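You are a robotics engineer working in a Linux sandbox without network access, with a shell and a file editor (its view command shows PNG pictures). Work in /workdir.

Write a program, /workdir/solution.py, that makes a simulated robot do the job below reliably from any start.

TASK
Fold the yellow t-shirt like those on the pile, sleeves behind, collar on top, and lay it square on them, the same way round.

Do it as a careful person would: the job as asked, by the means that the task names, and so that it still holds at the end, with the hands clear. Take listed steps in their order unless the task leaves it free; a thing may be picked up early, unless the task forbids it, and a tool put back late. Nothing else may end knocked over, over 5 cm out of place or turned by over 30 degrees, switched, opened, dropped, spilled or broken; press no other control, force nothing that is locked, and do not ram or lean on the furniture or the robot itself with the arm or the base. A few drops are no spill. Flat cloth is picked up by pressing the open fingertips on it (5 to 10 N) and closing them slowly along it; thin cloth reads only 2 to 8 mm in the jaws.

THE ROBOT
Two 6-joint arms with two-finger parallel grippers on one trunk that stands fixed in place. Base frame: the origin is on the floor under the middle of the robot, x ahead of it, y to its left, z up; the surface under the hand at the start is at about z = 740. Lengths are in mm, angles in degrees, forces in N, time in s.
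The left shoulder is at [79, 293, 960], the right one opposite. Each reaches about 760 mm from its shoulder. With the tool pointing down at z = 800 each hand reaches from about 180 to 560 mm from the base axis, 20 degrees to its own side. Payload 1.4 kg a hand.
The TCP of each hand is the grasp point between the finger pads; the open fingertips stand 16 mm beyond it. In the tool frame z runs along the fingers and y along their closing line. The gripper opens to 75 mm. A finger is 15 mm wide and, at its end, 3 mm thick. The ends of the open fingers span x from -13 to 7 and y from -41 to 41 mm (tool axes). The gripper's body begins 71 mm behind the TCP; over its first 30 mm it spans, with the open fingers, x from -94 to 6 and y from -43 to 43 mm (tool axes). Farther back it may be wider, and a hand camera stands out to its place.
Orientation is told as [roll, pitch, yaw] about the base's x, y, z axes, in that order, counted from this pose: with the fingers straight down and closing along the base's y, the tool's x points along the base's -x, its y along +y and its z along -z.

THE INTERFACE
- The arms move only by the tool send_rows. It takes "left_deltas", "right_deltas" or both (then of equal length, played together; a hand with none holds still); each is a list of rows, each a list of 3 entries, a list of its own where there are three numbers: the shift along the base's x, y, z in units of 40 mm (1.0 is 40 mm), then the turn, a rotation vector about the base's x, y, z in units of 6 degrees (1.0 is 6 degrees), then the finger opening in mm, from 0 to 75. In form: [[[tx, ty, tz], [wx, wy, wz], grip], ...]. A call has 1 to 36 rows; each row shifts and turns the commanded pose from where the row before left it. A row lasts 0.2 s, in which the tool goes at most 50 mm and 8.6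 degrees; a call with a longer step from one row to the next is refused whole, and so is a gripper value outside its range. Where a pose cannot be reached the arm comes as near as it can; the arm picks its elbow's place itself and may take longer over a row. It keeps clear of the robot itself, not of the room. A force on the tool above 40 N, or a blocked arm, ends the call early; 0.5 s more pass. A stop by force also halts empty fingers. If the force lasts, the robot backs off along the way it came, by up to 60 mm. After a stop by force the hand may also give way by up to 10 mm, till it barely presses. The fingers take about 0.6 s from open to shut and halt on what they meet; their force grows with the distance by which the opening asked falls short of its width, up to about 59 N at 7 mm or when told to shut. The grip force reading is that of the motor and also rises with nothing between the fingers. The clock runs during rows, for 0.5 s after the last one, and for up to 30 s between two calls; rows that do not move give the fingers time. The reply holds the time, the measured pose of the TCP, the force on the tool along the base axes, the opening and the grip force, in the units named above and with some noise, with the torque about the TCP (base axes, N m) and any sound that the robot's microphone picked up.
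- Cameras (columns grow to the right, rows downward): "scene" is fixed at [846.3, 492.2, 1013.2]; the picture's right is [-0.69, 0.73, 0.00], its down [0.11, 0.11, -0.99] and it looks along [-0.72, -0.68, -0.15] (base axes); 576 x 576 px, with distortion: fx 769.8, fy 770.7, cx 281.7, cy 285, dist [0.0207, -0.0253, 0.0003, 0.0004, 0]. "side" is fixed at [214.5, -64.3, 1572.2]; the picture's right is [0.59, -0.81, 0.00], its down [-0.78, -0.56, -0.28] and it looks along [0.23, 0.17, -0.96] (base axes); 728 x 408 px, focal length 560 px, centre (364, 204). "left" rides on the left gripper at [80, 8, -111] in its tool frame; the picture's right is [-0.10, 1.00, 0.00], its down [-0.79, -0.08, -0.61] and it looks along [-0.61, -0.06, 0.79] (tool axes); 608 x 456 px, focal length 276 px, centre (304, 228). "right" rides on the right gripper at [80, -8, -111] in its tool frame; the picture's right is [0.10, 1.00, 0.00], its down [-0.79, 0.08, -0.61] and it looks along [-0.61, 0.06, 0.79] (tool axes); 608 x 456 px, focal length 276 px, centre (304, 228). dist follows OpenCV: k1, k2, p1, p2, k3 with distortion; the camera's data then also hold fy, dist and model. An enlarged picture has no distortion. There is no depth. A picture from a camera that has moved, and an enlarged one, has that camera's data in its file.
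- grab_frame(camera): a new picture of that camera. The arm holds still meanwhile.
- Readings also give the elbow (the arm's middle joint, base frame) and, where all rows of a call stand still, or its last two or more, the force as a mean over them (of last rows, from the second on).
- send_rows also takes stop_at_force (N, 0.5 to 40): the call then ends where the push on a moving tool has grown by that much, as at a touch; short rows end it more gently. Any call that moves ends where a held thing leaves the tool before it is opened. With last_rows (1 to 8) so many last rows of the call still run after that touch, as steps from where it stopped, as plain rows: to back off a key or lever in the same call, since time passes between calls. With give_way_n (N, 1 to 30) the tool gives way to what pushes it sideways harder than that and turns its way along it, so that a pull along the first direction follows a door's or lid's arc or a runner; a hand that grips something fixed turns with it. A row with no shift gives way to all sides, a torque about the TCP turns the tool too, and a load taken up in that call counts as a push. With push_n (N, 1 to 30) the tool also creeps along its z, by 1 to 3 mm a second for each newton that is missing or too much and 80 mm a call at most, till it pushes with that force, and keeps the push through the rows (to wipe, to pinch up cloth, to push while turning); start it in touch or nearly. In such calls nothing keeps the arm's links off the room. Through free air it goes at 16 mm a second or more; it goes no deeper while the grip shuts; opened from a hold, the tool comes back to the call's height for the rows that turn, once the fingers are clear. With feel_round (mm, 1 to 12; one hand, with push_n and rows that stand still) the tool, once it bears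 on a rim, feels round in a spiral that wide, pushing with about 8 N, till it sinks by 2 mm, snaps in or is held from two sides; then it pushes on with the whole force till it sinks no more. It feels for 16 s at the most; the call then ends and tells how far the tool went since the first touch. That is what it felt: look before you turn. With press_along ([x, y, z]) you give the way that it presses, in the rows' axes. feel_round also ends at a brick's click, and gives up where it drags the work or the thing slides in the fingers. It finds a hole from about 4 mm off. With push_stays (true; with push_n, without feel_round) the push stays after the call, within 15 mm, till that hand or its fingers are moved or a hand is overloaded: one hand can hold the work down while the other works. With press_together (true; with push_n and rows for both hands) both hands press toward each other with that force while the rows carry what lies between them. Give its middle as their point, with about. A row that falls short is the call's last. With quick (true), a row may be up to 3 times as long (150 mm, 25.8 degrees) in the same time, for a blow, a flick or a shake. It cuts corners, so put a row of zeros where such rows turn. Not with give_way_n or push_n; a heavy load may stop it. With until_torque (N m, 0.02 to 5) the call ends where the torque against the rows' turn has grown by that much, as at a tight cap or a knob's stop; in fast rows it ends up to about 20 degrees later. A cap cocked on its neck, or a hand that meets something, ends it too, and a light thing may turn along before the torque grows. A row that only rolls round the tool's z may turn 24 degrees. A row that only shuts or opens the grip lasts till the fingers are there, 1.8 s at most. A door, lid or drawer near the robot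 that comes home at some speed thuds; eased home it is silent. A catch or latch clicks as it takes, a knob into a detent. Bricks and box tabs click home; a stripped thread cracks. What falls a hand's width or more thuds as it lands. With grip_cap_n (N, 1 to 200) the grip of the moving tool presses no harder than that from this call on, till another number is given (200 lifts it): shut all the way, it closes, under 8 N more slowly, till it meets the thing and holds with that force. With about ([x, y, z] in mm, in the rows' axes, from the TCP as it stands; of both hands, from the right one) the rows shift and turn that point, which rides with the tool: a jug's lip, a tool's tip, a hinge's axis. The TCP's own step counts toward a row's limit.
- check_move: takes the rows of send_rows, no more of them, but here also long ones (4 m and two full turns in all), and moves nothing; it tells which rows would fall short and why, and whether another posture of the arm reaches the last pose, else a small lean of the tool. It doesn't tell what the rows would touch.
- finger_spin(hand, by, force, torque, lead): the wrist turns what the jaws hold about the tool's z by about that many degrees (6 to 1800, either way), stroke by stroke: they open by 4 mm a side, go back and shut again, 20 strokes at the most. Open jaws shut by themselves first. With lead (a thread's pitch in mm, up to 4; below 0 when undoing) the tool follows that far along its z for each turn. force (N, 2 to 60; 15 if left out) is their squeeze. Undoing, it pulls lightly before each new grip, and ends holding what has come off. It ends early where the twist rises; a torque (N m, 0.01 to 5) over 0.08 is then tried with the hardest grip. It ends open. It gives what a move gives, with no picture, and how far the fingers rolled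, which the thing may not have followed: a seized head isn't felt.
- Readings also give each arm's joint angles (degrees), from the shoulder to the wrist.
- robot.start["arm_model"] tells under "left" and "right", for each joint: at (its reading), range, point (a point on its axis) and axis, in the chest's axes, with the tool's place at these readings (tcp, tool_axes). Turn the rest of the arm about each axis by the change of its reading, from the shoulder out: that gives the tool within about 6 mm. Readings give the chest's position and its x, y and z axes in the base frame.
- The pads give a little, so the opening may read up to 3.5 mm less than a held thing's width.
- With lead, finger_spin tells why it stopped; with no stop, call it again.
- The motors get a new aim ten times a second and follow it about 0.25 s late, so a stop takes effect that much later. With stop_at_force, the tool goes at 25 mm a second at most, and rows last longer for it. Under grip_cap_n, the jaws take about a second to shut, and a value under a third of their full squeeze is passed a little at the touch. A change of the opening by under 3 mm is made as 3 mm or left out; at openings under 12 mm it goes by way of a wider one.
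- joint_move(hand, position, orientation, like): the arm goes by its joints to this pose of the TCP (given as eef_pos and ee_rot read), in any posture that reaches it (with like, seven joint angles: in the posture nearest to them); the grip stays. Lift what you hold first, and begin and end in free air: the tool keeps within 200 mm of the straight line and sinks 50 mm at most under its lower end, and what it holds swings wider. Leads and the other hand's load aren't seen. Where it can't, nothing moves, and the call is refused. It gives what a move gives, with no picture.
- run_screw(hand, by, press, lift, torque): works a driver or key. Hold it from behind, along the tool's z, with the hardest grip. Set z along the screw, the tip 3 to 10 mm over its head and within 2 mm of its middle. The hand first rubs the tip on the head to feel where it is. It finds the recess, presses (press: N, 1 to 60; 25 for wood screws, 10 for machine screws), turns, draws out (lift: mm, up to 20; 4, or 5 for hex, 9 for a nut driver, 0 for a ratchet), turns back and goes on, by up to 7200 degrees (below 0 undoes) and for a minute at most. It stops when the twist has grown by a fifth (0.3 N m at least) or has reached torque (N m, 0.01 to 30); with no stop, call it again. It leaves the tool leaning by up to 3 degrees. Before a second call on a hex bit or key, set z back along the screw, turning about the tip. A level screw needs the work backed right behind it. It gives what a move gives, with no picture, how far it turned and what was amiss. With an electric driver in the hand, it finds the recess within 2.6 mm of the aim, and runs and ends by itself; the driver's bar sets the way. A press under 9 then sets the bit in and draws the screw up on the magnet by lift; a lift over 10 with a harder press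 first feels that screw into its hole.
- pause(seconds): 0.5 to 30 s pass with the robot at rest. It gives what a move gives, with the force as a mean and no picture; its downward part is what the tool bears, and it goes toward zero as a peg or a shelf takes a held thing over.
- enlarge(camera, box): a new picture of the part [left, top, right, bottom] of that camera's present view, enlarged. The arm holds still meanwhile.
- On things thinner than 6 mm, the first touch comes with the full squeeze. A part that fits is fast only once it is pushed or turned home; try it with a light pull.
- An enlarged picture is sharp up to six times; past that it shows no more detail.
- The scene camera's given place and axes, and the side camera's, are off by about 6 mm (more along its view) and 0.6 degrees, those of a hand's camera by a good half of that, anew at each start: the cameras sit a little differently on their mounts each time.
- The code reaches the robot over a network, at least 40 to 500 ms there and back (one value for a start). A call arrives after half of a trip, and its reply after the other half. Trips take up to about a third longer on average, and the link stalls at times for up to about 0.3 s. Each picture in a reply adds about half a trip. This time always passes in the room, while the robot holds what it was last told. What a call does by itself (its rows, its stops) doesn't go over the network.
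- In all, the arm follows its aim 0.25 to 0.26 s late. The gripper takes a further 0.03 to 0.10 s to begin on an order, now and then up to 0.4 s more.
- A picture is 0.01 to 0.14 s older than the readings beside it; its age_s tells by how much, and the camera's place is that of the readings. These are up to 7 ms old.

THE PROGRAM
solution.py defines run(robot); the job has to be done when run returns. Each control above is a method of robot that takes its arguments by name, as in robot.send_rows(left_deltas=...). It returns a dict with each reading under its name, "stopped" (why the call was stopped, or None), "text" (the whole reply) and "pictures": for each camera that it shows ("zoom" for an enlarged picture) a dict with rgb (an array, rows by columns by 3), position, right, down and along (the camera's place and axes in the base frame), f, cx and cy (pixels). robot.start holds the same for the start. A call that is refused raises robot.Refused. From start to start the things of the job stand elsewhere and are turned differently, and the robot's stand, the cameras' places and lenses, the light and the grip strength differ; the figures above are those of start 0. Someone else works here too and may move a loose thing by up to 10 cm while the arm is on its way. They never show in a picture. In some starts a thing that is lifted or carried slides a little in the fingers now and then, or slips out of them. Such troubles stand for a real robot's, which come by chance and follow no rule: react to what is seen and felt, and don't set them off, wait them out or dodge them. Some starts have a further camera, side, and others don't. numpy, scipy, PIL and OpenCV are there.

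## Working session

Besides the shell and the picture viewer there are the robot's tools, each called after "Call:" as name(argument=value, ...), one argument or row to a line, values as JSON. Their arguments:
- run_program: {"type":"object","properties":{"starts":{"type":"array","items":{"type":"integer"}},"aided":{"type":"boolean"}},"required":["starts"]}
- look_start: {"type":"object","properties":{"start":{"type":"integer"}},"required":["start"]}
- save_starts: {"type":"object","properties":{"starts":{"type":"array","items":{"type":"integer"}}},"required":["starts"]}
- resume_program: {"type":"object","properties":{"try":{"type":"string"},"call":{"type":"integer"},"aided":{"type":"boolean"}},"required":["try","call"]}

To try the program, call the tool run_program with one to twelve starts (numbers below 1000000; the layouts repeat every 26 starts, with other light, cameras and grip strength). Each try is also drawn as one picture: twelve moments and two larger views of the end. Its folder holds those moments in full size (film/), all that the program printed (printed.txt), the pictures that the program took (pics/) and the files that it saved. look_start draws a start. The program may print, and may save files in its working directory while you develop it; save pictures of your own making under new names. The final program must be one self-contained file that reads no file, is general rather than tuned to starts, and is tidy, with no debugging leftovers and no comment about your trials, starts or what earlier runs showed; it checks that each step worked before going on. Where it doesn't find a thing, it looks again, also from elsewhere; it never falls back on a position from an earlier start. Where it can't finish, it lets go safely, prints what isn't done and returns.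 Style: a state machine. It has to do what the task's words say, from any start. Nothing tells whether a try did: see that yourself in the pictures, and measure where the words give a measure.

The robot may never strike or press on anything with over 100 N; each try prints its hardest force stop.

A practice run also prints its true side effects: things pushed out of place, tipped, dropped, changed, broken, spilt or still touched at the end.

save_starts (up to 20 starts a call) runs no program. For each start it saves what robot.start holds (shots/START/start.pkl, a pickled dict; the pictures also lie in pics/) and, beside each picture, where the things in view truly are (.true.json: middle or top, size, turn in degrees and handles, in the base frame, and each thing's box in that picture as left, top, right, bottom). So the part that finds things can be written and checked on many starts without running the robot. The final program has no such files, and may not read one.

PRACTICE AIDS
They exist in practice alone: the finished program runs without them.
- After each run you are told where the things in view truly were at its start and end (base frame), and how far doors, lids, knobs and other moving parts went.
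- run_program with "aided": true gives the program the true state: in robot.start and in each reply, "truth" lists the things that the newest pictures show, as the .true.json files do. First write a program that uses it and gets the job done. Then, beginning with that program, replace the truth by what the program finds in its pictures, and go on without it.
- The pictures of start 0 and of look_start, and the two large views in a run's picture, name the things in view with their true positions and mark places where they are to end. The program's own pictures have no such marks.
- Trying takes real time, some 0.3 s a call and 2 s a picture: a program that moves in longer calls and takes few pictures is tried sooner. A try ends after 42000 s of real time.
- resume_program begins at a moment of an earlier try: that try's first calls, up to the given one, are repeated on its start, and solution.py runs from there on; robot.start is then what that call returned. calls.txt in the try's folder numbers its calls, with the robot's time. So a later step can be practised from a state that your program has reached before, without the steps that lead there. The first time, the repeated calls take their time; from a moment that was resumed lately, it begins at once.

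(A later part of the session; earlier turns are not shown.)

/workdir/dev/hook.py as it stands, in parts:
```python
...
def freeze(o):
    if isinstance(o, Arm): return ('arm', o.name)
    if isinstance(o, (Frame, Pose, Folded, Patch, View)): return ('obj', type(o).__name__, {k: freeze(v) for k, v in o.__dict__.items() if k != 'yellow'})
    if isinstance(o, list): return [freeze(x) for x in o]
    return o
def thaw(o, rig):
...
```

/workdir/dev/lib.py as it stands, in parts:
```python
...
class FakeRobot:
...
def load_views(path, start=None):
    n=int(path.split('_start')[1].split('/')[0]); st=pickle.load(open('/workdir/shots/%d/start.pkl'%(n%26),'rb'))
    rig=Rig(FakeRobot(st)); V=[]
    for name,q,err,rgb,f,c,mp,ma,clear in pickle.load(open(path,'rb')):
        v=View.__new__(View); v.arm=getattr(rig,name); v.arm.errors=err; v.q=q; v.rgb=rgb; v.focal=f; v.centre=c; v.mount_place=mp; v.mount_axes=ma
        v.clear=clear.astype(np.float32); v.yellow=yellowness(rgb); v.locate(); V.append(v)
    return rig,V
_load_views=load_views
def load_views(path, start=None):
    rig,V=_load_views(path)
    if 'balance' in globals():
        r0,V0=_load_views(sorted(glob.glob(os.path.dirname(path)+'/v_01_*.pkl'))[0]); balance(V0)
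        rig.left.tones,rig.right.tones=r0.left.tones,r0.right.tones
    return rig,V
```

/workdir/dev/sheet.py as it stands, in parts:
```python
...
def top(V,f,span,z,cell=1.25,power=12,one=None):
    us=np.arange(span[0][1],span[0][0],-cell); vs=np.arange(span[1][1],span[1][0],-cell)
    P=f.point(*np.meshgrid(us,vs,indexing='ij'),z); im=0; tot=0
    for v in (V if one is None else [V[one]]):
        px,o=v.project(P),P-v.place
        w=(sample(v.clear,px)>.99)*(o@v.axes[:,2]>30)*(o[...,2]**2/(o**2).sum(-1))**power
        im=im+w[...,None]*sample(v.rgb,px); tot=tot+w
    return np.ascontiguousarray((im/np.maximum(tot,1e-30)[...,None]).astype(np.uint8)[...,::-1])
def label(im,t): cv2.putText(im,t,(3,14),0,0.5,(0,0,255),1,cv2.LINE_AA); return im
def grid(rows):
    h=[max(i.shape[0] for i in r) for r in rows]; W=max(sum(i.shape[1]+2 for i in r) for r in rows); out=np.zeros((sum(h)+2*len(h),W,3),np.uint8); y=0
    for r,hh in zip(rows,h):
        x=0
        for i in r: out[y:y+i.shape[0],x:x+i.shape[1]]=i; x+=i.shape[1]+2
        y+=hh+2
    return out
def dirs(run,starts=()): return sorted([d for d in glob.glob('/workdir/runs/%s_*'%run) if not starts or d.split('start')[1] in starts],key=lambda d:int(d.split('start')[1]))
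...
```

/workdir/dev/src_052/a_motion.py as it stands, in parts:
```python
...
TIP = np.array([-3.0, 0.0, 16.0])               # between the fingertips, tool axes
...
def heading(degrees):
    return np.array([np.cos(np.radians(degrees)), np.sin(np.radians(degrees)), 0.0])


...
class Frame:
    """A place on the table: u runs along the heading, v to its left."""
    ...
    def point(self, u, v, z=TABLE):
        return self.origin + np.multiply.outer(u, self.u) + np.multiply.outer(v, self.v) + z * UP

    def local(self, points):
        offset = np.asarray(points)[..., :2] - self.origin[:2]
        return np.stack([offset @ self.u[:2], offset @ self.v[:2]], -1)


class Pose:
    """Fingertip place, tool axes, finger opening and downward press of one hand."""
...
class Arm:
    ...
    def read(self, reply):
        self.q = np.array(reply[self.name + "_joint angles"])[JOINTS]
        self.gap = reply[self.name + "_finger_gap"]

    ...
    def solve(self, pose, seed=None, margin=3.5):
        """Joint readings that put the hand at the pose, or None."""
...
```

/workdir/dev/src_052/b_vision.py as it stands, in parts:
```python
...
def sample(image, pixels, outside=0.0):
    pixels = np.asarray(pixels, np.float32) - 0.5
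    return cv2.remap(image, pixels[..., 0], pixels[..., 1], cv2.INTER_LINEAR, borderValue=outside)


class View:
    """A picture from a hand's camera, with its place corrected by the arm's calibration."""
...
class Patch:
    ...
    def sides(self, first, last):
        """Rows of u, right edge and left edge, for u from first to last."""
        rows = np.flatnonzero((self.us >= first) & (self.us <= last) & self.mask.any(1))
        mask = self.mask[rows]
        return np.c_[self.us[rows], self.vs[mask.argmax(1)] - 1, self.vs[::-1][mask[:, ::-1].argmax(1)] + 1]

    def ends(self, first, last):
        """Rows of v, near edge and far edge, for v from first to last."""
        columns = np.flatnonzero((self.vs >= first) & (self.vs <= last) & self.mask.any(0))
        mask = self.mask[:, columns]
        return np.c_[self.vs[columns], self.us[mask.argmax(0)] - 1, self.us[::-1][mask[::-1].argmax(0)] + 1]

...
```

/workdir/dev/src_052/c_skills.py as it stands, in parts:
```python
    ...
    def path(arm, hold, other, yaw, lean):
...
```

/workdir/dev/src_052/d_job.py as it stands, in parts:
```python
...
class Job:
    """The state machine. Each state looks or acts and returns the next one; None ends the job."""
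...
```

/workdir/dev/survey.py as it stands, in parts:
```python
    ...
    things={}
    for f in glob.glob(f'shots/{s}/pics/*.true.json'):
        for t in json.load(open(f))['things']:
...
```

```bash
cd /workdir && cat > dev/t34.py <<'E'
"""true corners of the laid shirt in the true frame of the pile's top shirt"""
import sys; sys.path.insert(0,'/workdir/dev')
from sheet import *
A=[]
for d in dirs(sys.argv[1],sys.argv[2:]):
    o,a,L=pickle.load(open(d+'/edges_end.pkl','rb')); T=sum([l[5] for l in L],[])
    sh=[t for t in T if 'own_corners' in t][-1]; pl=[t for t in T if 'folded' in t['name'] and t['centre'][2]>785][-1]
    F=Frame(*pl['centre'][:2],pl['yaw']+90); c=F.local(np.array(sh['corners'])); k=np.argsort(np.arctan2(c[:,1],c[:,0])); c=c[k]; A.append(c)
    print(d[-4:],' '.join('(%4.0f %4.0f z%3.0f)'%(*p,z) for p,z in zip(c,np.array(sh['corners'])[k,2])),'ext',np.ptp(c,axis=0),'rect',np.sort(cv2.minAreaRect(np.float32(c))[1]),sh['lies_open'],sh['top_z'])
print(np.mean(A,0).ravel(),np.std(A,0).ravel())
E
python3 dev/t34.py 053
```

```text
2950 ( -96  -94 z814) ( 100  -91 z825) (  99   87 z821) (-108   83 z818) ext [ 207.9  180.6] rect [ 177.1  207.2] 0.27 836.0
2951 ( -95  -87 z813) ( 119  -41 z808) (  98  102 z818) ( -99  100 z810) ext [ 218.6  189.7] rect [ 187.2  214.9] 0.27 843.0
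2952 (-108  -68 z814) (  82  -72 z816) (  99  101 z808) ( -89  118 z817) ext [ 207.0  190.0] rect [ 187.0  190.9] 0.27 842.0
2953 ( -99  -82 z821) (  80 -104 z807) ( 103  102 z811) ( -97  105 z822) ext [ 201.8  208.9] rect [ 199.2  206.8] 0.28 845.0
2954 (-104  -94 z809) (  79  -98 z807) (  88  100 z809) (-111   85 z814) ext [ 198.9  198.1] rect [ 198.3  198.5] 0.28 842.0
2955 ( -88  -87 z811) (  73 -100 z806) (  86  107 z797) (-114   95 z811) ext [ 200.1  207.1] rect [ 200.5  205.9] 0.28 844.0
2956 (-100  -88 z809) (  88  -74 z830) (  84  106 z798) (-123   88 z818) ext [ 210.9  194.1] rect [ 179.6  207.9] 0.27 842.0
2958 ( -93  -94 z820) (  92  -82 z821) (  83  101 z803) (-111   91 z826) ext [ 203.0  195.0] rect [ 185.7  194.3] 0.27 841.0
2959 (-108  -84 z820) (  90  -70 z824) (  74  108 z794) (-116  104 z827) ext [ 206.0  191.6] rect [ 188.1  199.0] 0.28 837.0
2960 ( -97  -84 z814) (  75 -100 z809) (  97  102 z823) (-102  108 z819) ext [ 198.5  208.5] rect [ 198.6  202.6] 0.3 857.0
2961 ( -93 -110 z816) (  86 -105 z799) (  53  119 z786) (-120   79 z816) ext [ 206.4  228.2] rect [ 178.4  225.8] 0.3 846.0
2962 (-100  -81 z821) (  85  -79 z813) (  90  108 z794) (-107  107 z812) ext [ 197.5  188.8] rect [ 188.1  197.5] 0.27 841.0
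[ -98.3  -87.7   87.4  -84.7   87.8  103.5 -108.0   97.1] [   5.9    9.6   12.1   18.0   13.4    7.1    9.5   11.5]
```

```bash
cd /workdir && python3 dev/sheet.py 053 check_flat:-1,check_side:0,check_side:-1,check_strip:-1
```

```text
(no output)
```

View /workdir/dev/v.jpg

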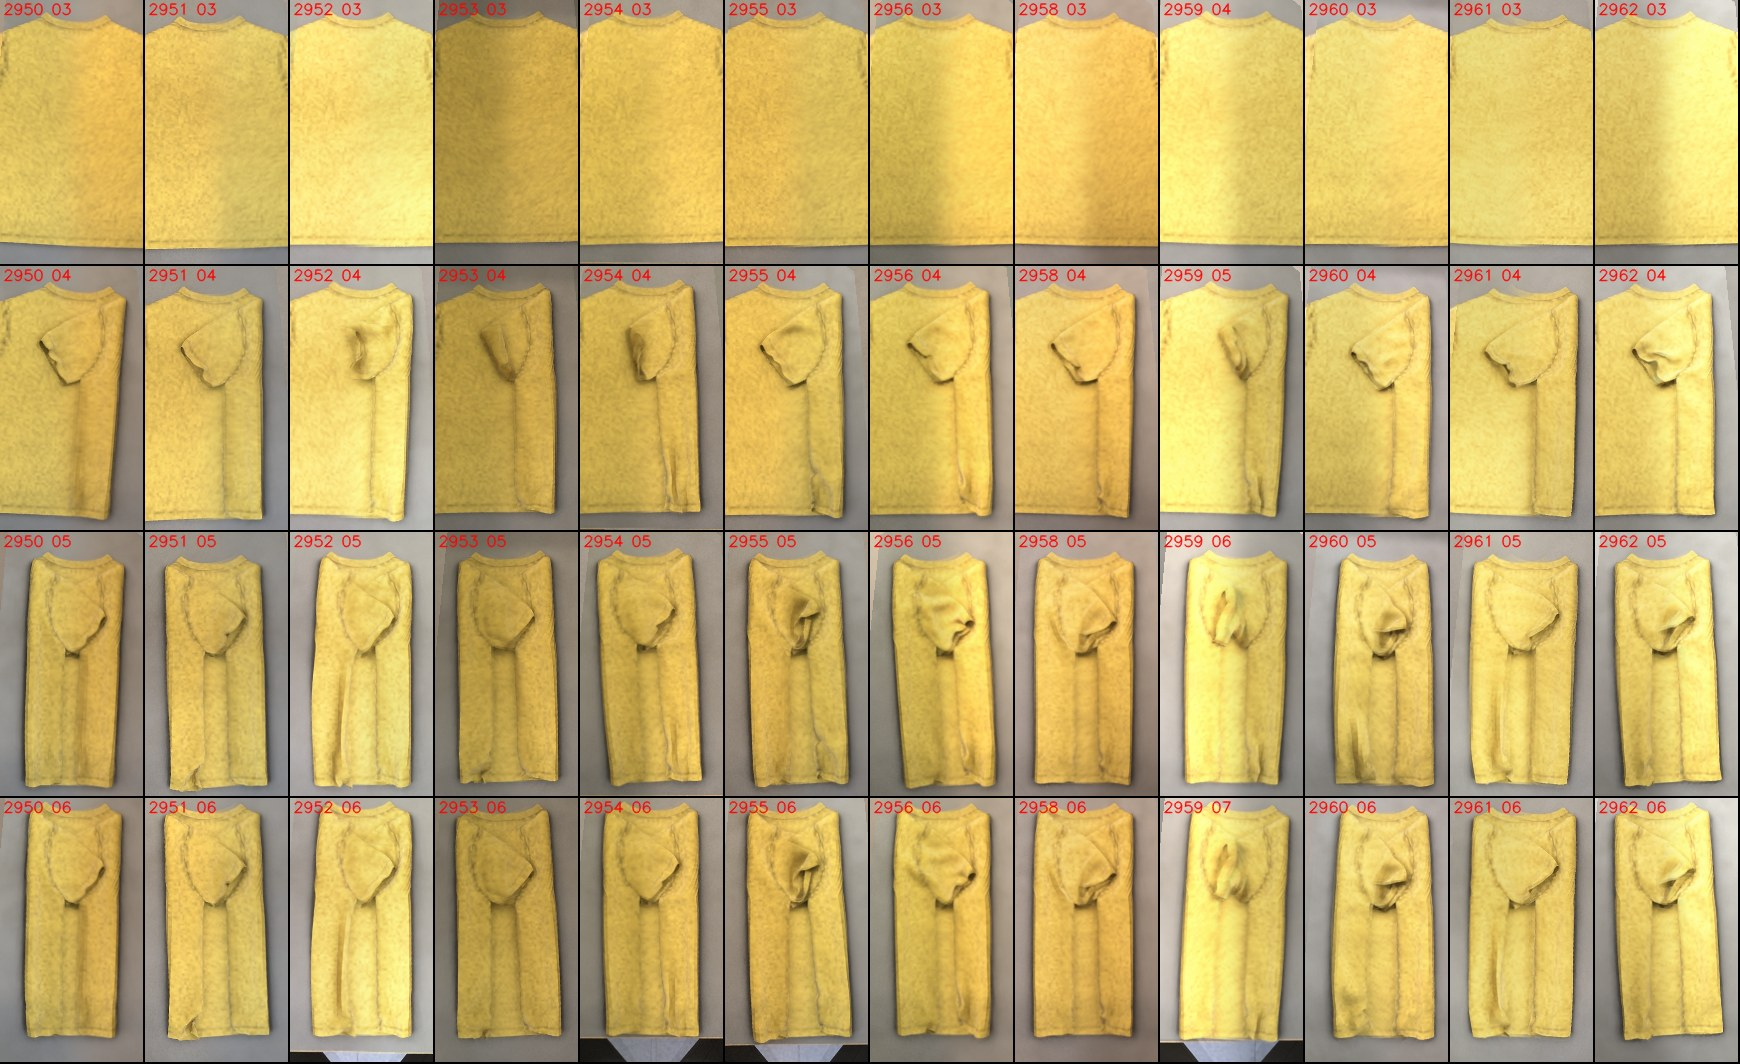

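```bash
cd /workdir && for s in 2960 2961 2958; do echo == $s; grep ERRORS runs/053_start$s/out.txt; sed -n '/STATE check_strip/,/STATE line_up/p' runs/053_start$s/out.txt | grep -v '^  #.*check' | cut -c1-230 | sed -n '4,42p' | grep -v 'MISSING' | awk '/STATE check_package/{p=1} !(p && /^  #/)'; done; python3 - <<'E'
import sys; sys.path.insert(0,'/workdir/dev')
from sheet import *
rows=[]
for d in dirs('053',['2960','2961','2952']):
    row=[]
    for p in sorted(glob.glob(d+'/v_lower*')):
        rig,V=load_views(p); row+=[label(cv2.resize(v.rgb[...,::-1].copy(),None,fx=.75,fy=.75),d[-4:]+v.arm.name) for v in V]
    rows.append(row)
cv2.imwrite('/workdir/dev/v.jpg',grid(rows))
E
```

```text
== 2960
ERRORS [1.2 0.6 1.5 -8.2 1.7 0.0 0.2 0.1 0.1 -4.1 -2.3 -3.3 -5.2 -0.8 8.1] [-2.3 2.1 -0.6 1.2 -0.8 0.5 -0.4 -0.0 0.1 -0.8 -1.5 -6.2 5.2 0.8 4.5]
TRUTH 06_check_strip {'c': [[253, -31, 754], [259, 40, 764], [551, -36, 761], [561, 76, 746]], 'neck': [672.0, 23.0, 742.0], 'top': 777.0, 'centre': [468.0, 12.0, 747.0], 'size': None, 'pile': [[481.0, -471.0, 792.0], -107.0]}
STRIP [470.5 2.6] 0.1 L 439 W 184 neck 0 like 1.9 [[-93, -95, -93, -93, -93, -89, -89, -87, -83], [91, 93, 95, 95, 93, 91, 87, 85, 81]]
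STATE fold_collar call 135 t 141
  #137 send_ t=144.3 l [650.2 92.0 787.0] [-8.3 -41.8 -39.1] g0.0 F[-6.3 1.2 0.1] r [654.5 -49.4 812.9] [-0.2 -45.1 47.7] g0.0 F[-7.9 -2.6 -0.4]  
  #140 send_ t=145.4 l [655.2 89.5 791.2] [-8.8 -43.2 -37.9] g33.1 F[-2.5 1.7 1.3] r [656.4 -47.6 807.9] [0.7 -46.1 46.5] g33.1 F[4.4 1.7 -0.6]  
  #141 send_ t=146.2 l [655.0 89.4 770.4] [-8.8 -43.0 -38.2] g33.1 F[1.3 -0.8 0.8] r [656.9 -47.8 796.6] [0.4 -46.2 46.8] g33.1 F[-3.1 -0.3 2.6]  
  #142 send_ t=147.2 l [653.0 90.3 762.0] [-8.8 -42.6 -38.4] g33.1 F[2.5 -2.1 1.0] r [658.0 -48.0 792.4] [0.0 -46.3 47.2] g33.1 F[-6.7 -3.1 0.4]  
  #143 send_ t=148.2 l [653.6 90.5 762.9] [-8.8 -42.7 -38.3] g33.1 F[3.3 -1.6 -0.8]  
  #144 send_ t=150.6 l [658.0 88.9 749.0] [-9.0 -43.6 -38.3] g33.1 F[-4.4 1.2 7.6] r [656.7 -47.9 764.5] [0.7 -45.7 46.8] g33.1 F[-1.2 -0.1 6.5]  
  #145 send_ t=151.4 l [657.6 89.2 749.1] [-8.8 -43.6 -38.4] g33.1 F[7.5 -0.8 4.3] r [656.8 -47.9 763.3] [0.8 -45.7 46.8] g33.1 F[0.4 0.1 9.1]  
  #146 send_ t=153.7 l [649.2 80.0 748.5] [-8.0 -43.6 -38.5] g2.1 F[6.3 -0.7 4.7] r [650.2 -37.3 765.6] [0.6 -47.3 46.8] g3.4 F[5.9 0.7 5.5]  
PINCH [('left', 2.1), ('right', 3.4)]
COLLAR 27 8 208 16
  #148 send_ t=158.0 l [342.3 74.3 832.9] [1.2 -28.5 -74.5] g1.9 F[3.0 -2.5 -0.7] r [343.1 -53.7 837.2] [-9.6 -33.2 81.3] g3.2 F[2.4 2.0 -0.6]  
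LOWER 238.5
COLLAR 27 8 226 0
COLLAR 27 4 226 0
  #153 send_ t=162.4 l [317.0 72.6 841.0] [-1.6 -27.7 -73.5] g1.7 F[2.5 -2.2 -0.7] r [317.7 -55.2 840.4] [-5.6 -32.8 79.5] g3.2 F[1.8 2.1 -1.1]  
LOWER 226.75
COLLAR 27 8 226 0
COLLAR 27 4 226 0
  #158 send_ t=164.6 l [257.1 72.0 778.4] [-0.9 -24.2 -78.9] g1.7 F[1.2 -0.6 0.8] r [257.1 -54.7 782.1] [-7.0 -30.7 85.7] g3.2 F[0.8 0.6 2.1]  
  #159 send_ t=167.4 l [220.7 75.3 835.1] [0.9 -25.2 -79.9] g24.1 F[-0.9 -0.2 -1.4] r [220.7 -59.6 836.6] [-8.0 -31.7 86.3] g24.1 F[-1.0 0.3 -2.6]  
STATE check_package call 159 t 167
TRUTH 07_check_package {'c': [[246, -28, 749], [255, 43, 752], [336, -29, 750], [341, 17, 765]], 'neck': [222.0, -5.0, 742.0], 'top': 796.0, 'centre': [338.0, -5.0, 755.0], 'size': None, 'pile': [[481.0, -471.0, 792.0], -107.0]}
PACKAGE [331.6 -1.0] 176.4 L 215 W 200 neck 0 like 0.0
REP package hem [[84, 32], [79, -39]] slv [[-6, 28], [-8, -19]] neck [109, 11] c [-7, 4] top 796
STATE line_up call 173 t 181
== 2961
ERRORS [1.5 2.6 -1.5 -2.6 0.6 -1.0 -0.0 -0.6 -0.0 -2.7 0.2 -3.8 -3.7 1.6 2.2] [-0.9 1.8 1.5 -1.9 0.7 -0.7 -0.2 -0.8 0.0 -0.6 -0.3 -4.8 3.6 -1.6 8.9]
TRUTH 06_check_strip {'c': [[263, -13, 755], [274, 57, 764], [587, -44, 760], [577, 74, 753]], 'neck': [684.0, 5.0, 742.0], 'top': 769.0, 'centre': [482.0, 13.0, 747.0], 'size': None, 'pile': [[507.0, -489.0, 792.0], -118.0]}
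STRIP [468.6 6.1] -0.8 L 429 W 192 neck 0 like 2.2 [[-93, -97, -97, -97, -97, -95, -91, -87, -83], [91, 95, 97, 95, 95, 95, 93, 89, 85]]
STATE fold_collar call 137 t 141
  #139 send_ t=143.9 l [654.4 97.2 805.6] [-5.1 -43.4 -40.5] g0.0 F[-6.9 1.8 0.3] r [646.1 -57.7 813.5] [3.2 -42.6 43.4] g0.0 F[-8.0 -1.9 -0.7]  
  #142 send_ t=145.2 l [659.2 93.9 809.7] [-5.6 -44.9 -39.7] g33.0 F[-8.0 1.7 1.0] r [652.5 -54.7 820.2] [3.3 -44.2 42.5] g33.0 F[-6.4 -1.9 1.0]  
  #143 send_ t=146.1 l [657.0 94.1 782.1] [-6.2 -44.3 -39.2] g33.0 F[1.2 0.0 1.7] r [653.6 -54.4 796.6] [3.3 -44.2 42.7] g33.0 F[0.3 0.5 1.3]  
  #144 send_ t=147.1 l [659.0 93.8 782.9] [-5.9 -44.6 -39.4] g33.0 F[-6.8 1.1 -0.4] r [652.5 -55.0 795.4] [3.4 -43.8 42.9] g33.0 F[-8.5 -2.2 1.2]  
  #145 send_ t=148.1 l [657.4 95.5 782.3] [-5.7 -44.2 -40.0] g33.0 F[-3.5 0.4 -1.2] r [652.0 -55.5 795.2] [3.5 -43.6 42.8] g33.0 F[-5.9 -1.1 1.2]  
  #146 send_ t=150.7 l [654.7 96.3 753.0] [-7.0 -43.3 -38.2] g33.0 F[-3.5 1.0 6.0] r [649.3 -57.3 761.3] [4.0 -42.8 42.3] g33.0 F[1.3 0.5 4.7]  
  #147 send_ t=151.5 l [655.3 96.2 751.9] [-7.1 -43.5 -38.3] g33.0 F[-6.7 1.8 8.4] r [649.1 -57.4 760.6] [4.0 -42.7 42.3] g33.0 F[-3.4 -0.2 6.4]  
  #148 send_ t=152.2 r [649.8 -57.5 760.3] [3.9 -42.8 42.3] g33.0 F[-7.4 -1.6 8.1]  
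  #149 send_ t=154.6 l [650.7 84.0 752.6] [-6.1 -45.1 -39.2] g3.1 F[5.4 -0.3 5.5] r [647.6 -46.6 761.5] [2.7 -44.5 42.3] g1.7 F[5.6 1.0 6.2]  
PINCH [('left', 3.1), ('right', 1.7)]
COLLAR 27 8 204 16
  #151 send_ t=159.0 l [348.2 80.6 823.6] [4.6 -30.4 -74.7] g3.1 F[3.2 -1.0 0.0] r [348.2 -55.1 824.6] [-6.9 -31.8 77.2] g1.7 F[2.8 1.9 -1.1]  
LOWER 239.0
COLLAR 27 8 222 0
COLLAR 27 4 222 0
  #156 send_ t=163.3 l [323.5 83.2 828.9] [0.6 -29.5 -72.8] g3.1 F[2.1 -0.8 0.2] r [317.1 -56.3 831.8] [-2.7 -30.5 75.4] g1.7 F[1.9 1.5 -2.0]  
LOWER 223.5
COLLAR 27 8 222 0
COLLAR 27 4 222 0
  #161 send_ t=165.3 l [264.2 80.6 771.9] [1.8 -26.7 -79.0] g3.1 F[1.4 0.4 2.3] r [260.8 -55.4 772.3] [-3.8 -28.9 81.3] g1.7 F[0.7 -0.6 2.2]  
  #162 send_ t=168.1 l [231.1 76.8 825.9] [3.9 -28.8 -80.6] g23.8 F[-1.1 0.9 -0.7] r [227.3 -50.5 831.7] [-5.9 -31.0 82.3] g23.5 F[0.1 0.2 -1.0]  
STATE check_package call 162 t 168
TRUTH 07_check_package {'c': [[263, -13, 753], [266, 44, 755], [336, -5, 749], [328, 43, 753]], 'neck': [272.0, 38.0, 779.0], 'top': 796.0, 'centre': [349.0, 15.0, 755.0], 'size': None, 'pile': [[507.0, -489.0, 792.0], -118.0]}
PACKAGE [352.3 5.6] 178.4 L 197 W 188 neck 0 like 0.2
REP package hem [[89, 21], [87, -36]] slv [[16, 11], [25, -37]] neck [81, -30] c [4, -9] top 796
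STATE line_up call 176 t 181
== 2958
ERRORS [-0.2 1.1 -0.6 1.3 2.7 -0.2 0.5 -0.2 -0.0 -7.7 -0.2 -2.8 1.9 2.7 -4.3] [1.0 0.7 0.2 -3.3 -1.4 -2.5 -0.3 0.3 0.1 -5.6 -4.5 -2.5 -1.9 -2.7 -3.4]
TRUTH 06_check_strip {'c': [[265, -37, 750], [262, 30, 757], [567, -60, 762], [588, 51, 753]], 'neck': [685.0, -5.0, 742.0], 'top': 772.0, 'centre': [482.0, -2.0, 747.0], 'size': None, 'pile': [[406.0, -447.0, 792.0], -90.0]}
STRIP [473.3 8.2] -0.1 L 440 W 184 neck 0 like 2.3 [[-91, -91, -93, -93, -93, -91, -91, -93, -91], [91, 91, 93, 93, 93, 93, 93, 91, 87]]
STATE fold_collar call 138 t 169
  #140 send_ t=172.7 l [663.8 76.0 813.3] [-4.2 -47.4 -44.5] g0.0 F[-7.7 1.5 0.7] r [653.1 -90.1 799.4] [5.1 -42.1 37.9] g0.0 F[-4.0 -0.1 0.9]  
  #143 send_ t=174.8 l [668.1 72.8 818.8] [-4.8 -48.9 -43.7] g32.9 F[-8.1 2.4 -0.5] r [660.8 -87.1 805.9] [5.4 -43.9 36.9] g32.9 F[-8.2 -1.7 0.8]  
  #144 send_ t=176.0 l [666.9 74.0 792.7] [-5.5 -48.3 -42.9] g32.9 F[0.6 -0.2 1.2] r [656.3 -88.3 776.2] [6.0 -42.6 36.5] g32.9 F[0.0 1.6 1.5]  
  #145 send_ t=177.2 l [672.5 72.5 799.4] [-4.5 -49.5 -43.7] g32.9 F[-8.2 1.3 0.8] r [657.6 -87.3 776.8] [5.9 -43.0 36.7] g32.9 F[-6.0 -0.2 0.8]  
  #146 send_ t=178.3 l [666.2 73.0 789.7] [-5.5 -48.1 -43.0] g32.9 F[0.0 -1.0 0.5]  
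  #147 send_ t=180.9 l [667.3 74.0 764.1] [-5.1 -48.0 -43.5] g32.9 F[-1.9 0.4 5.8] r [656.8 -88.8 751.0] [5.8 -42.7 36.9] g32.9 F[-0.5 0.6 4.8]  
  #148 send_ t=181.8 l [667.3 73.7 763.6] [-5.1 -48.0 -43.4] g32.9 F[1.1 0.4 6.3] r [656.8 -88.9 750.3] [5.9 -42.6 36.9] g32.9 F[-3.4 -0.9 6.8]  
  #149 send_ t=184.2 l [660.2 63.1 765.1] [-5.1 -49.1 -43.3] g2.7 F[6.4 -0.7 5.2] r [651.6 -78.3 751.5] [5.4 -43.8 36.9] g2.3 F[5.1 0.5 6.4]  
PINCH [('left', 2.7), ('right', 2.3)]
COLLAR 27 8 209 16
  #151 send_ t=188.9 l [347.9 61.1 840.5] [5.5 -34.5 -78.4] g2.5 F[2.3 -1.5 -1.3] r [350.0 -79.6 830.5] [-4.7 -29.1 72.4] g2.2 F[2.8 1.5 -0.6]  
LOWER 214.5
COLLAR 27 8 209 24
  #155 send_ t=191.7 l [267.1 58.4 786.5] [7.7 -31.8 -85.6] g2.5 F[-0.2 0.2 2.0] r [271.4 -79.2 776.3] [-6.8 -26.4 79.5] g2.2 F[0.0 0.6 1.2]  
  #156 send_ t=194.7 l [231.0 57.9 843.0] [8.9 -33.2 -85.8] g24.3 F[-0.5 0.4 -1.0] r [238.6 -77.9 835.1] [-8.8 -27.6 80.0] g23.8 F[-0.1 -0.4 -1.2]  
STATE check_package call 156 t 195
TRUTH 07_check_package {'c': [[254, -38, 749], [258, 31, 756], [353, -21, 745], [318, 32, 758]], 'neck': [236.0, 6.0, 744.0], 'top': 776.0, 'centre': [345.0, -3.0, 753.0], 'size': None, 'pile': [[406.0, -447.0, 792.0], -90.0]}
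PACKAGE [336.0 4.2] 179.7 L 221 W 190 neck 0 like 2.6
REP package hem [[82, 43], [78, -26]] slv [[-17, 25], [18, -28]] neck [100, -1] c [-9, 7] top 776
STATE line_up call 170 t 210
```

View /workdir/dev/v.jpg

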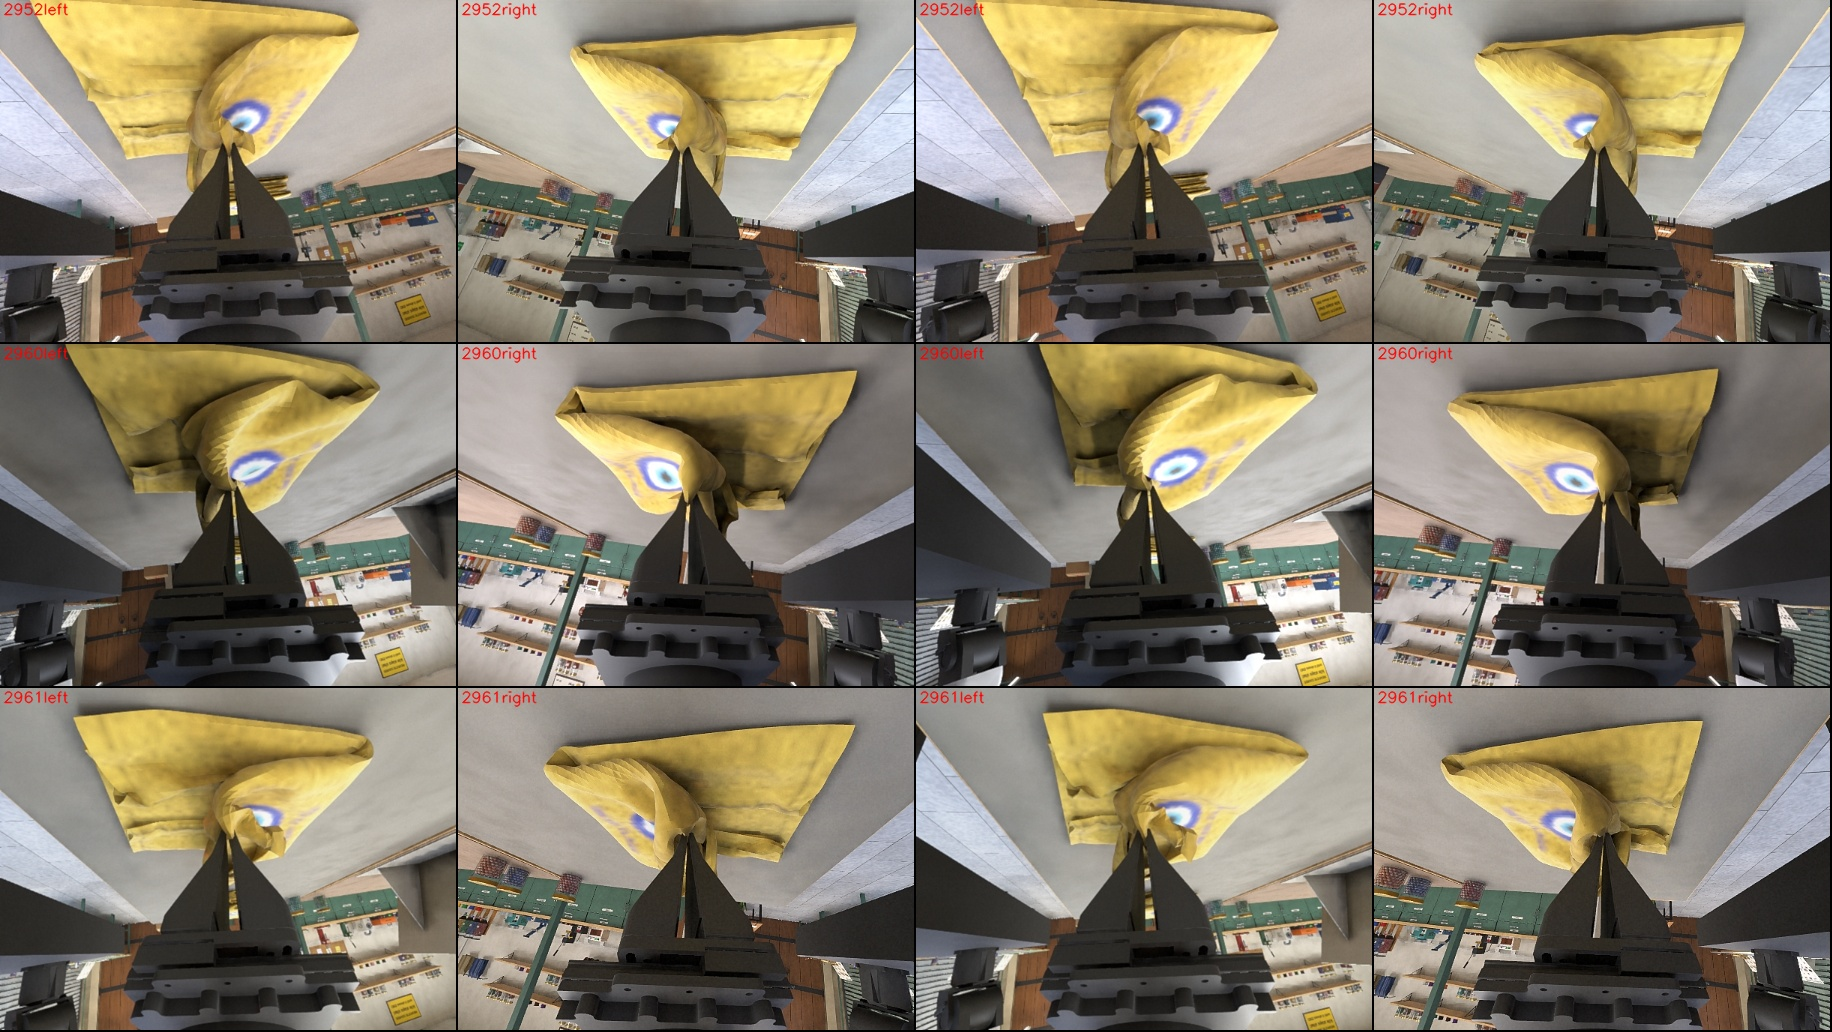

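```bash
cd /workdir && cat > dev/t35.py <<'E'
import sys,json; sys.path.insert(0,'/workdir/dev')
from sheet import *
ims=[]
for d in dirs(sys.argv[1],sys.argv[2:]):
    L=open(d+'/out.txt').read().split('\n'); k=[i for i,l in enumerate(L) if l.startswith('STATE fold_collar')][0]
    t=[float(re.search(r't=([\d.]+)',l).group(1)) for l in L[k:] if ' send_' in l][:2]
    for h in('left','right'):
        P=[p for p in sorted(glob.glob(d+'/pics/*_%s.json'%h)) if t[0]-.1<=json.load(open(p)).get('time_s',json.load(open(p.replace('.json','.true.json')))['time_s'] if os.path.exists(p.replace('.json','.true.json')) else -1)<=t[1]]
        print(d,h,P)
E
cat runs/053_start2961/pics/375_right.json; sed -n 135,145p runs/053_start2961/calls.txt | cut -c1-200; ls runs/053_start2961/pics | grep png | tr '\n' ' '
```

```text
{"position": [403.0, -436.3, 1046.9], "right": [0.8747, -0.4846, 0.0128], "down": [-0.4842, -0.8746, -0.0247], "along": [0.0233, 0.0154, -0.9996], "f": 275.5, "cx": 304.0, "cy": 228.0, "age_s": 0.115}135 140.8 s send_rows
136 140.8 s grab_frame
137 140.9 s grab_frame
138 141.5 s check_move
139 143.9 s send_rows
140 143.9 s grab_frame
141 144.0 s grab_frame
142 145.2 s send_rows
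143 146.1 s send_rows
144 147.1 s send_rows
145 148.1 s send_rows
000_left.png 000_right.png 000_scene.png 000_side.png 003_left.png 004_right.png 007_left.png 008_right.png 012_left.png 013_right.png 016_left.png 017_right.png 020_left.png 021_right.png 027_right.png 031_right.png 035_right.png 038_right.png 055_left.png 056_right.png 060_left.png 061_right.png 065_left.png 079_right.png 095_left.png 096_right.png 099_left.png 100_right.png 105_right.png 118_left.png 134_left.png 135_right.png 138_left.png 139_right.png 154_left.png 155_right.png 158_left.png 159_right.png 162_left.png 163_right.png 176_left.png 177_right.png 181_left.png 182_right.png 192_right.png 195_right.png 199_right.png 202_right.png 205_right.png 218_right.png 221_right.png 224_right.png 228_right.png 231_right.png 243_right.png 246_right.png 250_right.png 253_right.png 256_right.png 259_right.png 262_right.png 265_right.png 269_right.png 293_right.png 296_right.png 299_right.png 302_right.png 305_right.png 309_right.png 312_right.png 315_right.png 318_right.png 321_right.png 325_right.png 328_right.png 331_right.png 349_right.png 352_right.png 355_right.png 358_right.png 361_right.png 365_right.png 372_right.png 375_right.png 
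```

```bash
cd /workdir && cat > dev/t35.py <<'E'
"""the close views before the shoulders are pinched, rectified, with the fingertips' places"""
import sys,json; sys.path.insert(0,'/workdir/dev')
from sheet import *
exec(open('/workdir/dev/hook.py').read().split('def freeze(o):')[1].split('def keep')[0].join(['def freeze(o):','']))
def load_state(d,name,i=0):
    data=pickle.load(open(sorted(glob.glob(d+'/st_*_%s.pkl'%name))[i],'rb')); n=int(d.split('start')[1])
    job=Job(FakeRobot(pickle.load(open('/workdir/shots/%d/start.pkl'%(n%26),'rb'))))
    for a in job.rig.arms: a.__dict__.update({k:thaw(v,job.rig) for k,v in data['arms'][a.name].items()})
    job.__dict__.update({k:thaw(v,job.rig) for k,v in data['job'].items()}); return job
def frames(d):
    calls=[int(l.split()[0]) for l in open(d+'/calls.txt') if 'grab_frame' in l]
    P=[p for p in sorted(glob.glob(d+'/pics/*.png')) if '/000_' not in p]; return dict(zip(calls,P))
def view_of(d,job,p):
    arm=getattr(job.rig,p.split('_')[-1][:-4]); j=json.load(open(p[:-3]+'json')); j['rgb']=cv2.imread(p)[...,::-1].copy()
    r,V=_load_views(glob.glob(d+'/v_01*')[0]); w=[v for v in V if v.arm.name==arm.name][0]
    tool=Rotation.from_matrix(np.array([j['right'],j['down'],j['along']]).T@w.mount_axes.T).as_matrix(); tcp=j['position']-tool@w.mount_place
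    e=arm.errors; arm.errors=np.zeros(15); arm.q=arm.solve(Pose(tcp+tool@TIP,tool,0),arm.zero,margin=0); arm.errors=e
    return arm,j
from lib import _load_views
if __name__=='__main__':
  ims=[]
  for d in dirs(sys.argv[1],sys.argv[2:]):
    job=load_state(d,'fold_collar'); c0=int(sorted(glob.glob(d+'/st_*_fold_collar.pkl'))[0].split('st_')[-1][:3]); P=[p for c,p in frames(d).items() if c>c0][:2]
    J=[view_of(d,job,p) for p in P]; strip=job.strip; f=strip.frame
    _, right, left = np.median(strip.patch.sides(strip.length - 65, strip.length - 35), 0)
    for (arm,j),v in zip(J,(left-12,right+12)):
        V=View(job.rig,arm,j); u=np.median(strip.patch.ends(v - 7, v + 7)[:, 2]); inward=-arm.side*135
        v0=arm.side*75; im=top([V],f,((370,470),(v0-60,v0+60)),745,0.4)
        px=lambda q:(int((v0+60-q[1])/.4),int((470-q[0])/.4))
        for k in(-5,28): cv2.circle(im,px(np.array([u,v])+k*heading(inward)[:2]),4,(0,0,255),-1)
        for a,_,b in strip.patch.ends(-200,200): cv2.circle(im,px((b,a)),1,(255,0,0),-1)
        ims.append(label(im,d[-4:]+' %.0f'%strip.length))
  cv2.imwrite('/workdir/dev/v.jpg',grid([ims[k:k+6] for k in range(0,len(ims),6)]),[cv2.IMWRITE_JPEG_QUALITY,88])
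E
python3 dev/t35.py 053
```

```text
(no output)
```

View /workdir/dev/v.jpg

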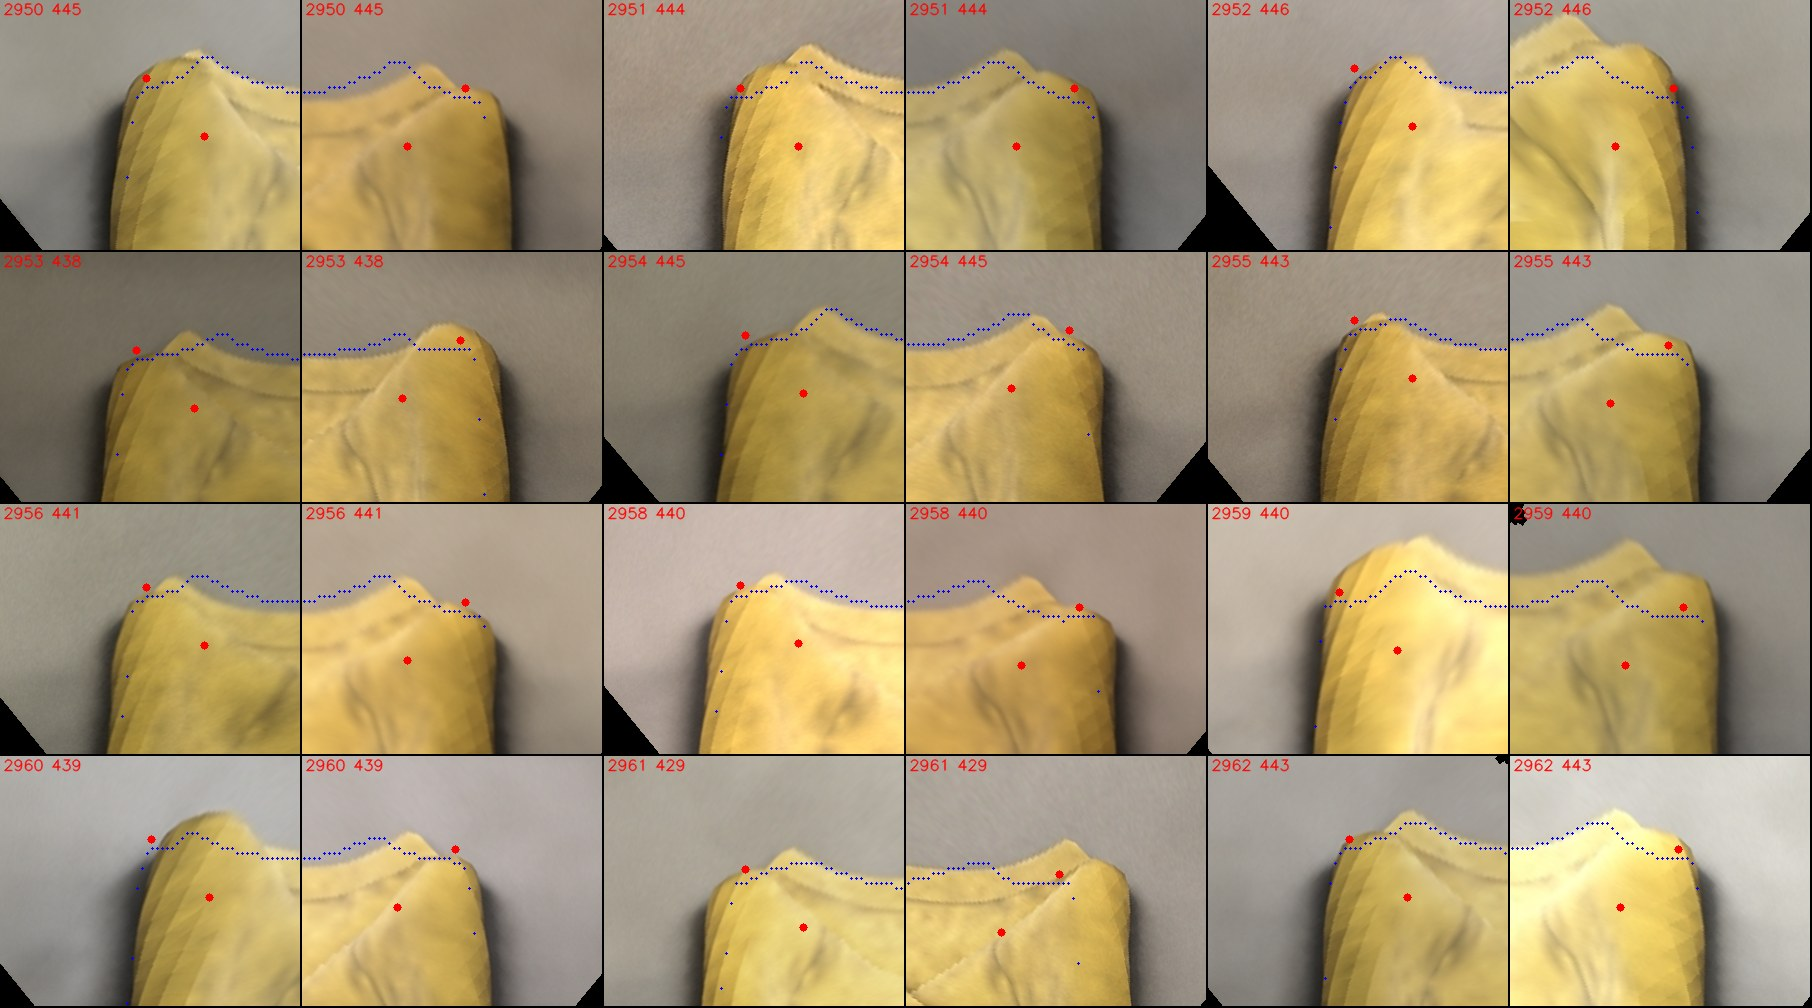

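```bash
cd /workdir && cat > dev/t36.py <<'E'
import sys,json; sys.path.insert(0,'/workdir/dev')
from sheet import *
import itertools
ims=[]
for p in sorted(glob.glob('/workdir/shots/*/pics/000_side.true.json')+glob.glob('/workdir/shots/*/pics/000_right.true.json')):
    T=[t for t in json.load(open(p))['things'] if 'folded' in t['name'] and t['centre'][2]>785 and 'box' in t]
    if not T: continue
    t=T[0]; j=json.load(open(p.replace('.true',''))); im=cv2.imread(p.replace('.true.json','.png')); b=t['box']
    if b[0]<3 or b[1]<3 or b[2]>im.shape[1]-3 or b[3]>im.shape[0]-3 or 'side' not in p: continue
    X=np.array([j['right'],j['down'],j['along']]).T; F=Frame(*t['centre'][:2],t['yaw']+90)
    pr=lambda P:(lambda l:np.array([j['cx'],j['cy']])+j['f']*l[...,:2]/l[...,2:])((P-j['position'])@X)
    c=pr(np.array([F.point(u,v,z) for u,v,z in itertools.product((-114.5,114.5),(-94.5,94.5),(782,802))]))
    ob=np.r_[c.min(0),c.max(0)]; print(p.split('/')[3],b,ob-b,'size diff',(ob[2:]-ob[:2])-(np.array(b[2:])-b[:2]),'dist' in j)
    off=(np.array(b[:2])+b[2:]-ob[:2]-ob[2:])/2
    us=np.arange(140,-140,-.8); vs=np.arange(120,-120,-.8); o=sample(im,pr(F.point(*np.meshgrid(us,vs,indexing='ij'),797))+off)
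    cv2.rectangle(o,(int(25.5/.8),int(25.5/.8)),(int(214.5/.8),int(254.5/.8)),(0,0,255),1); ims.append(label(o,p.split('/')[3]))
    if len(ims)==12: break
cv2.imwrite('/workdir/dev/v.jpg',grid([ims[k:k+6] for k in range(0,len(ims),6)]),[cv2.IMWRITE_JPEG_QUALITY,88])
E
python3 dev/t36.py
```

```text
10 [581, 12, 672, 165] [ -54.8  -14.2   38.2   12.5] size diff [  93.1   26.7] False
11 [536, 84, 689, 169] [ -23.6  -73.6   18.2   15.7] size diff [  41.8   89.3] False
14 [554, 230, 679, 361] [ -13.2  -14.7    8.6    6.6] size diff [  21.8   21.3] False
18 [525, 87, 632, 186] [ -39.1  -42.0   12.2    6.9] size diff [  51.3   49.0] False
24 [575, 118, 711, 246] [ -11.0  -16.0   11.9   37.7] size diff [  22.9   53.6] False
26 [657, 271, 708, 382] [-142.0  -56.2   26.1   54.8] size diff [ 168.1  111.1] False
27 [555, 54, 704, 183] [ -25.9  -19.3   13.5   16.1] size diff [  39.4   35.4] False
28 [465, 21, 556, 135] [  -9.6  -15.8   70.5   10.3] size diff [  80.1   26.0] False
3 [544, 24, 686, 133] [ -23.7  -68.9   40.1   13.6] size diff [  63.9   82.5] False
4 [539, 60, 575, 66] [ -55.1 -158.3   86.8   12.2] size diff [ 141.9  170.5] False
5001 [592, 155, 672, 247] [ -35.5  -82.6   46.4    7.6] size diff [  81.9   90.2] False
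5002 [542, 107, 689, 206] [ -26.9  -42.6   11.0   11.5] size diff [  37.9   54.1] False
```

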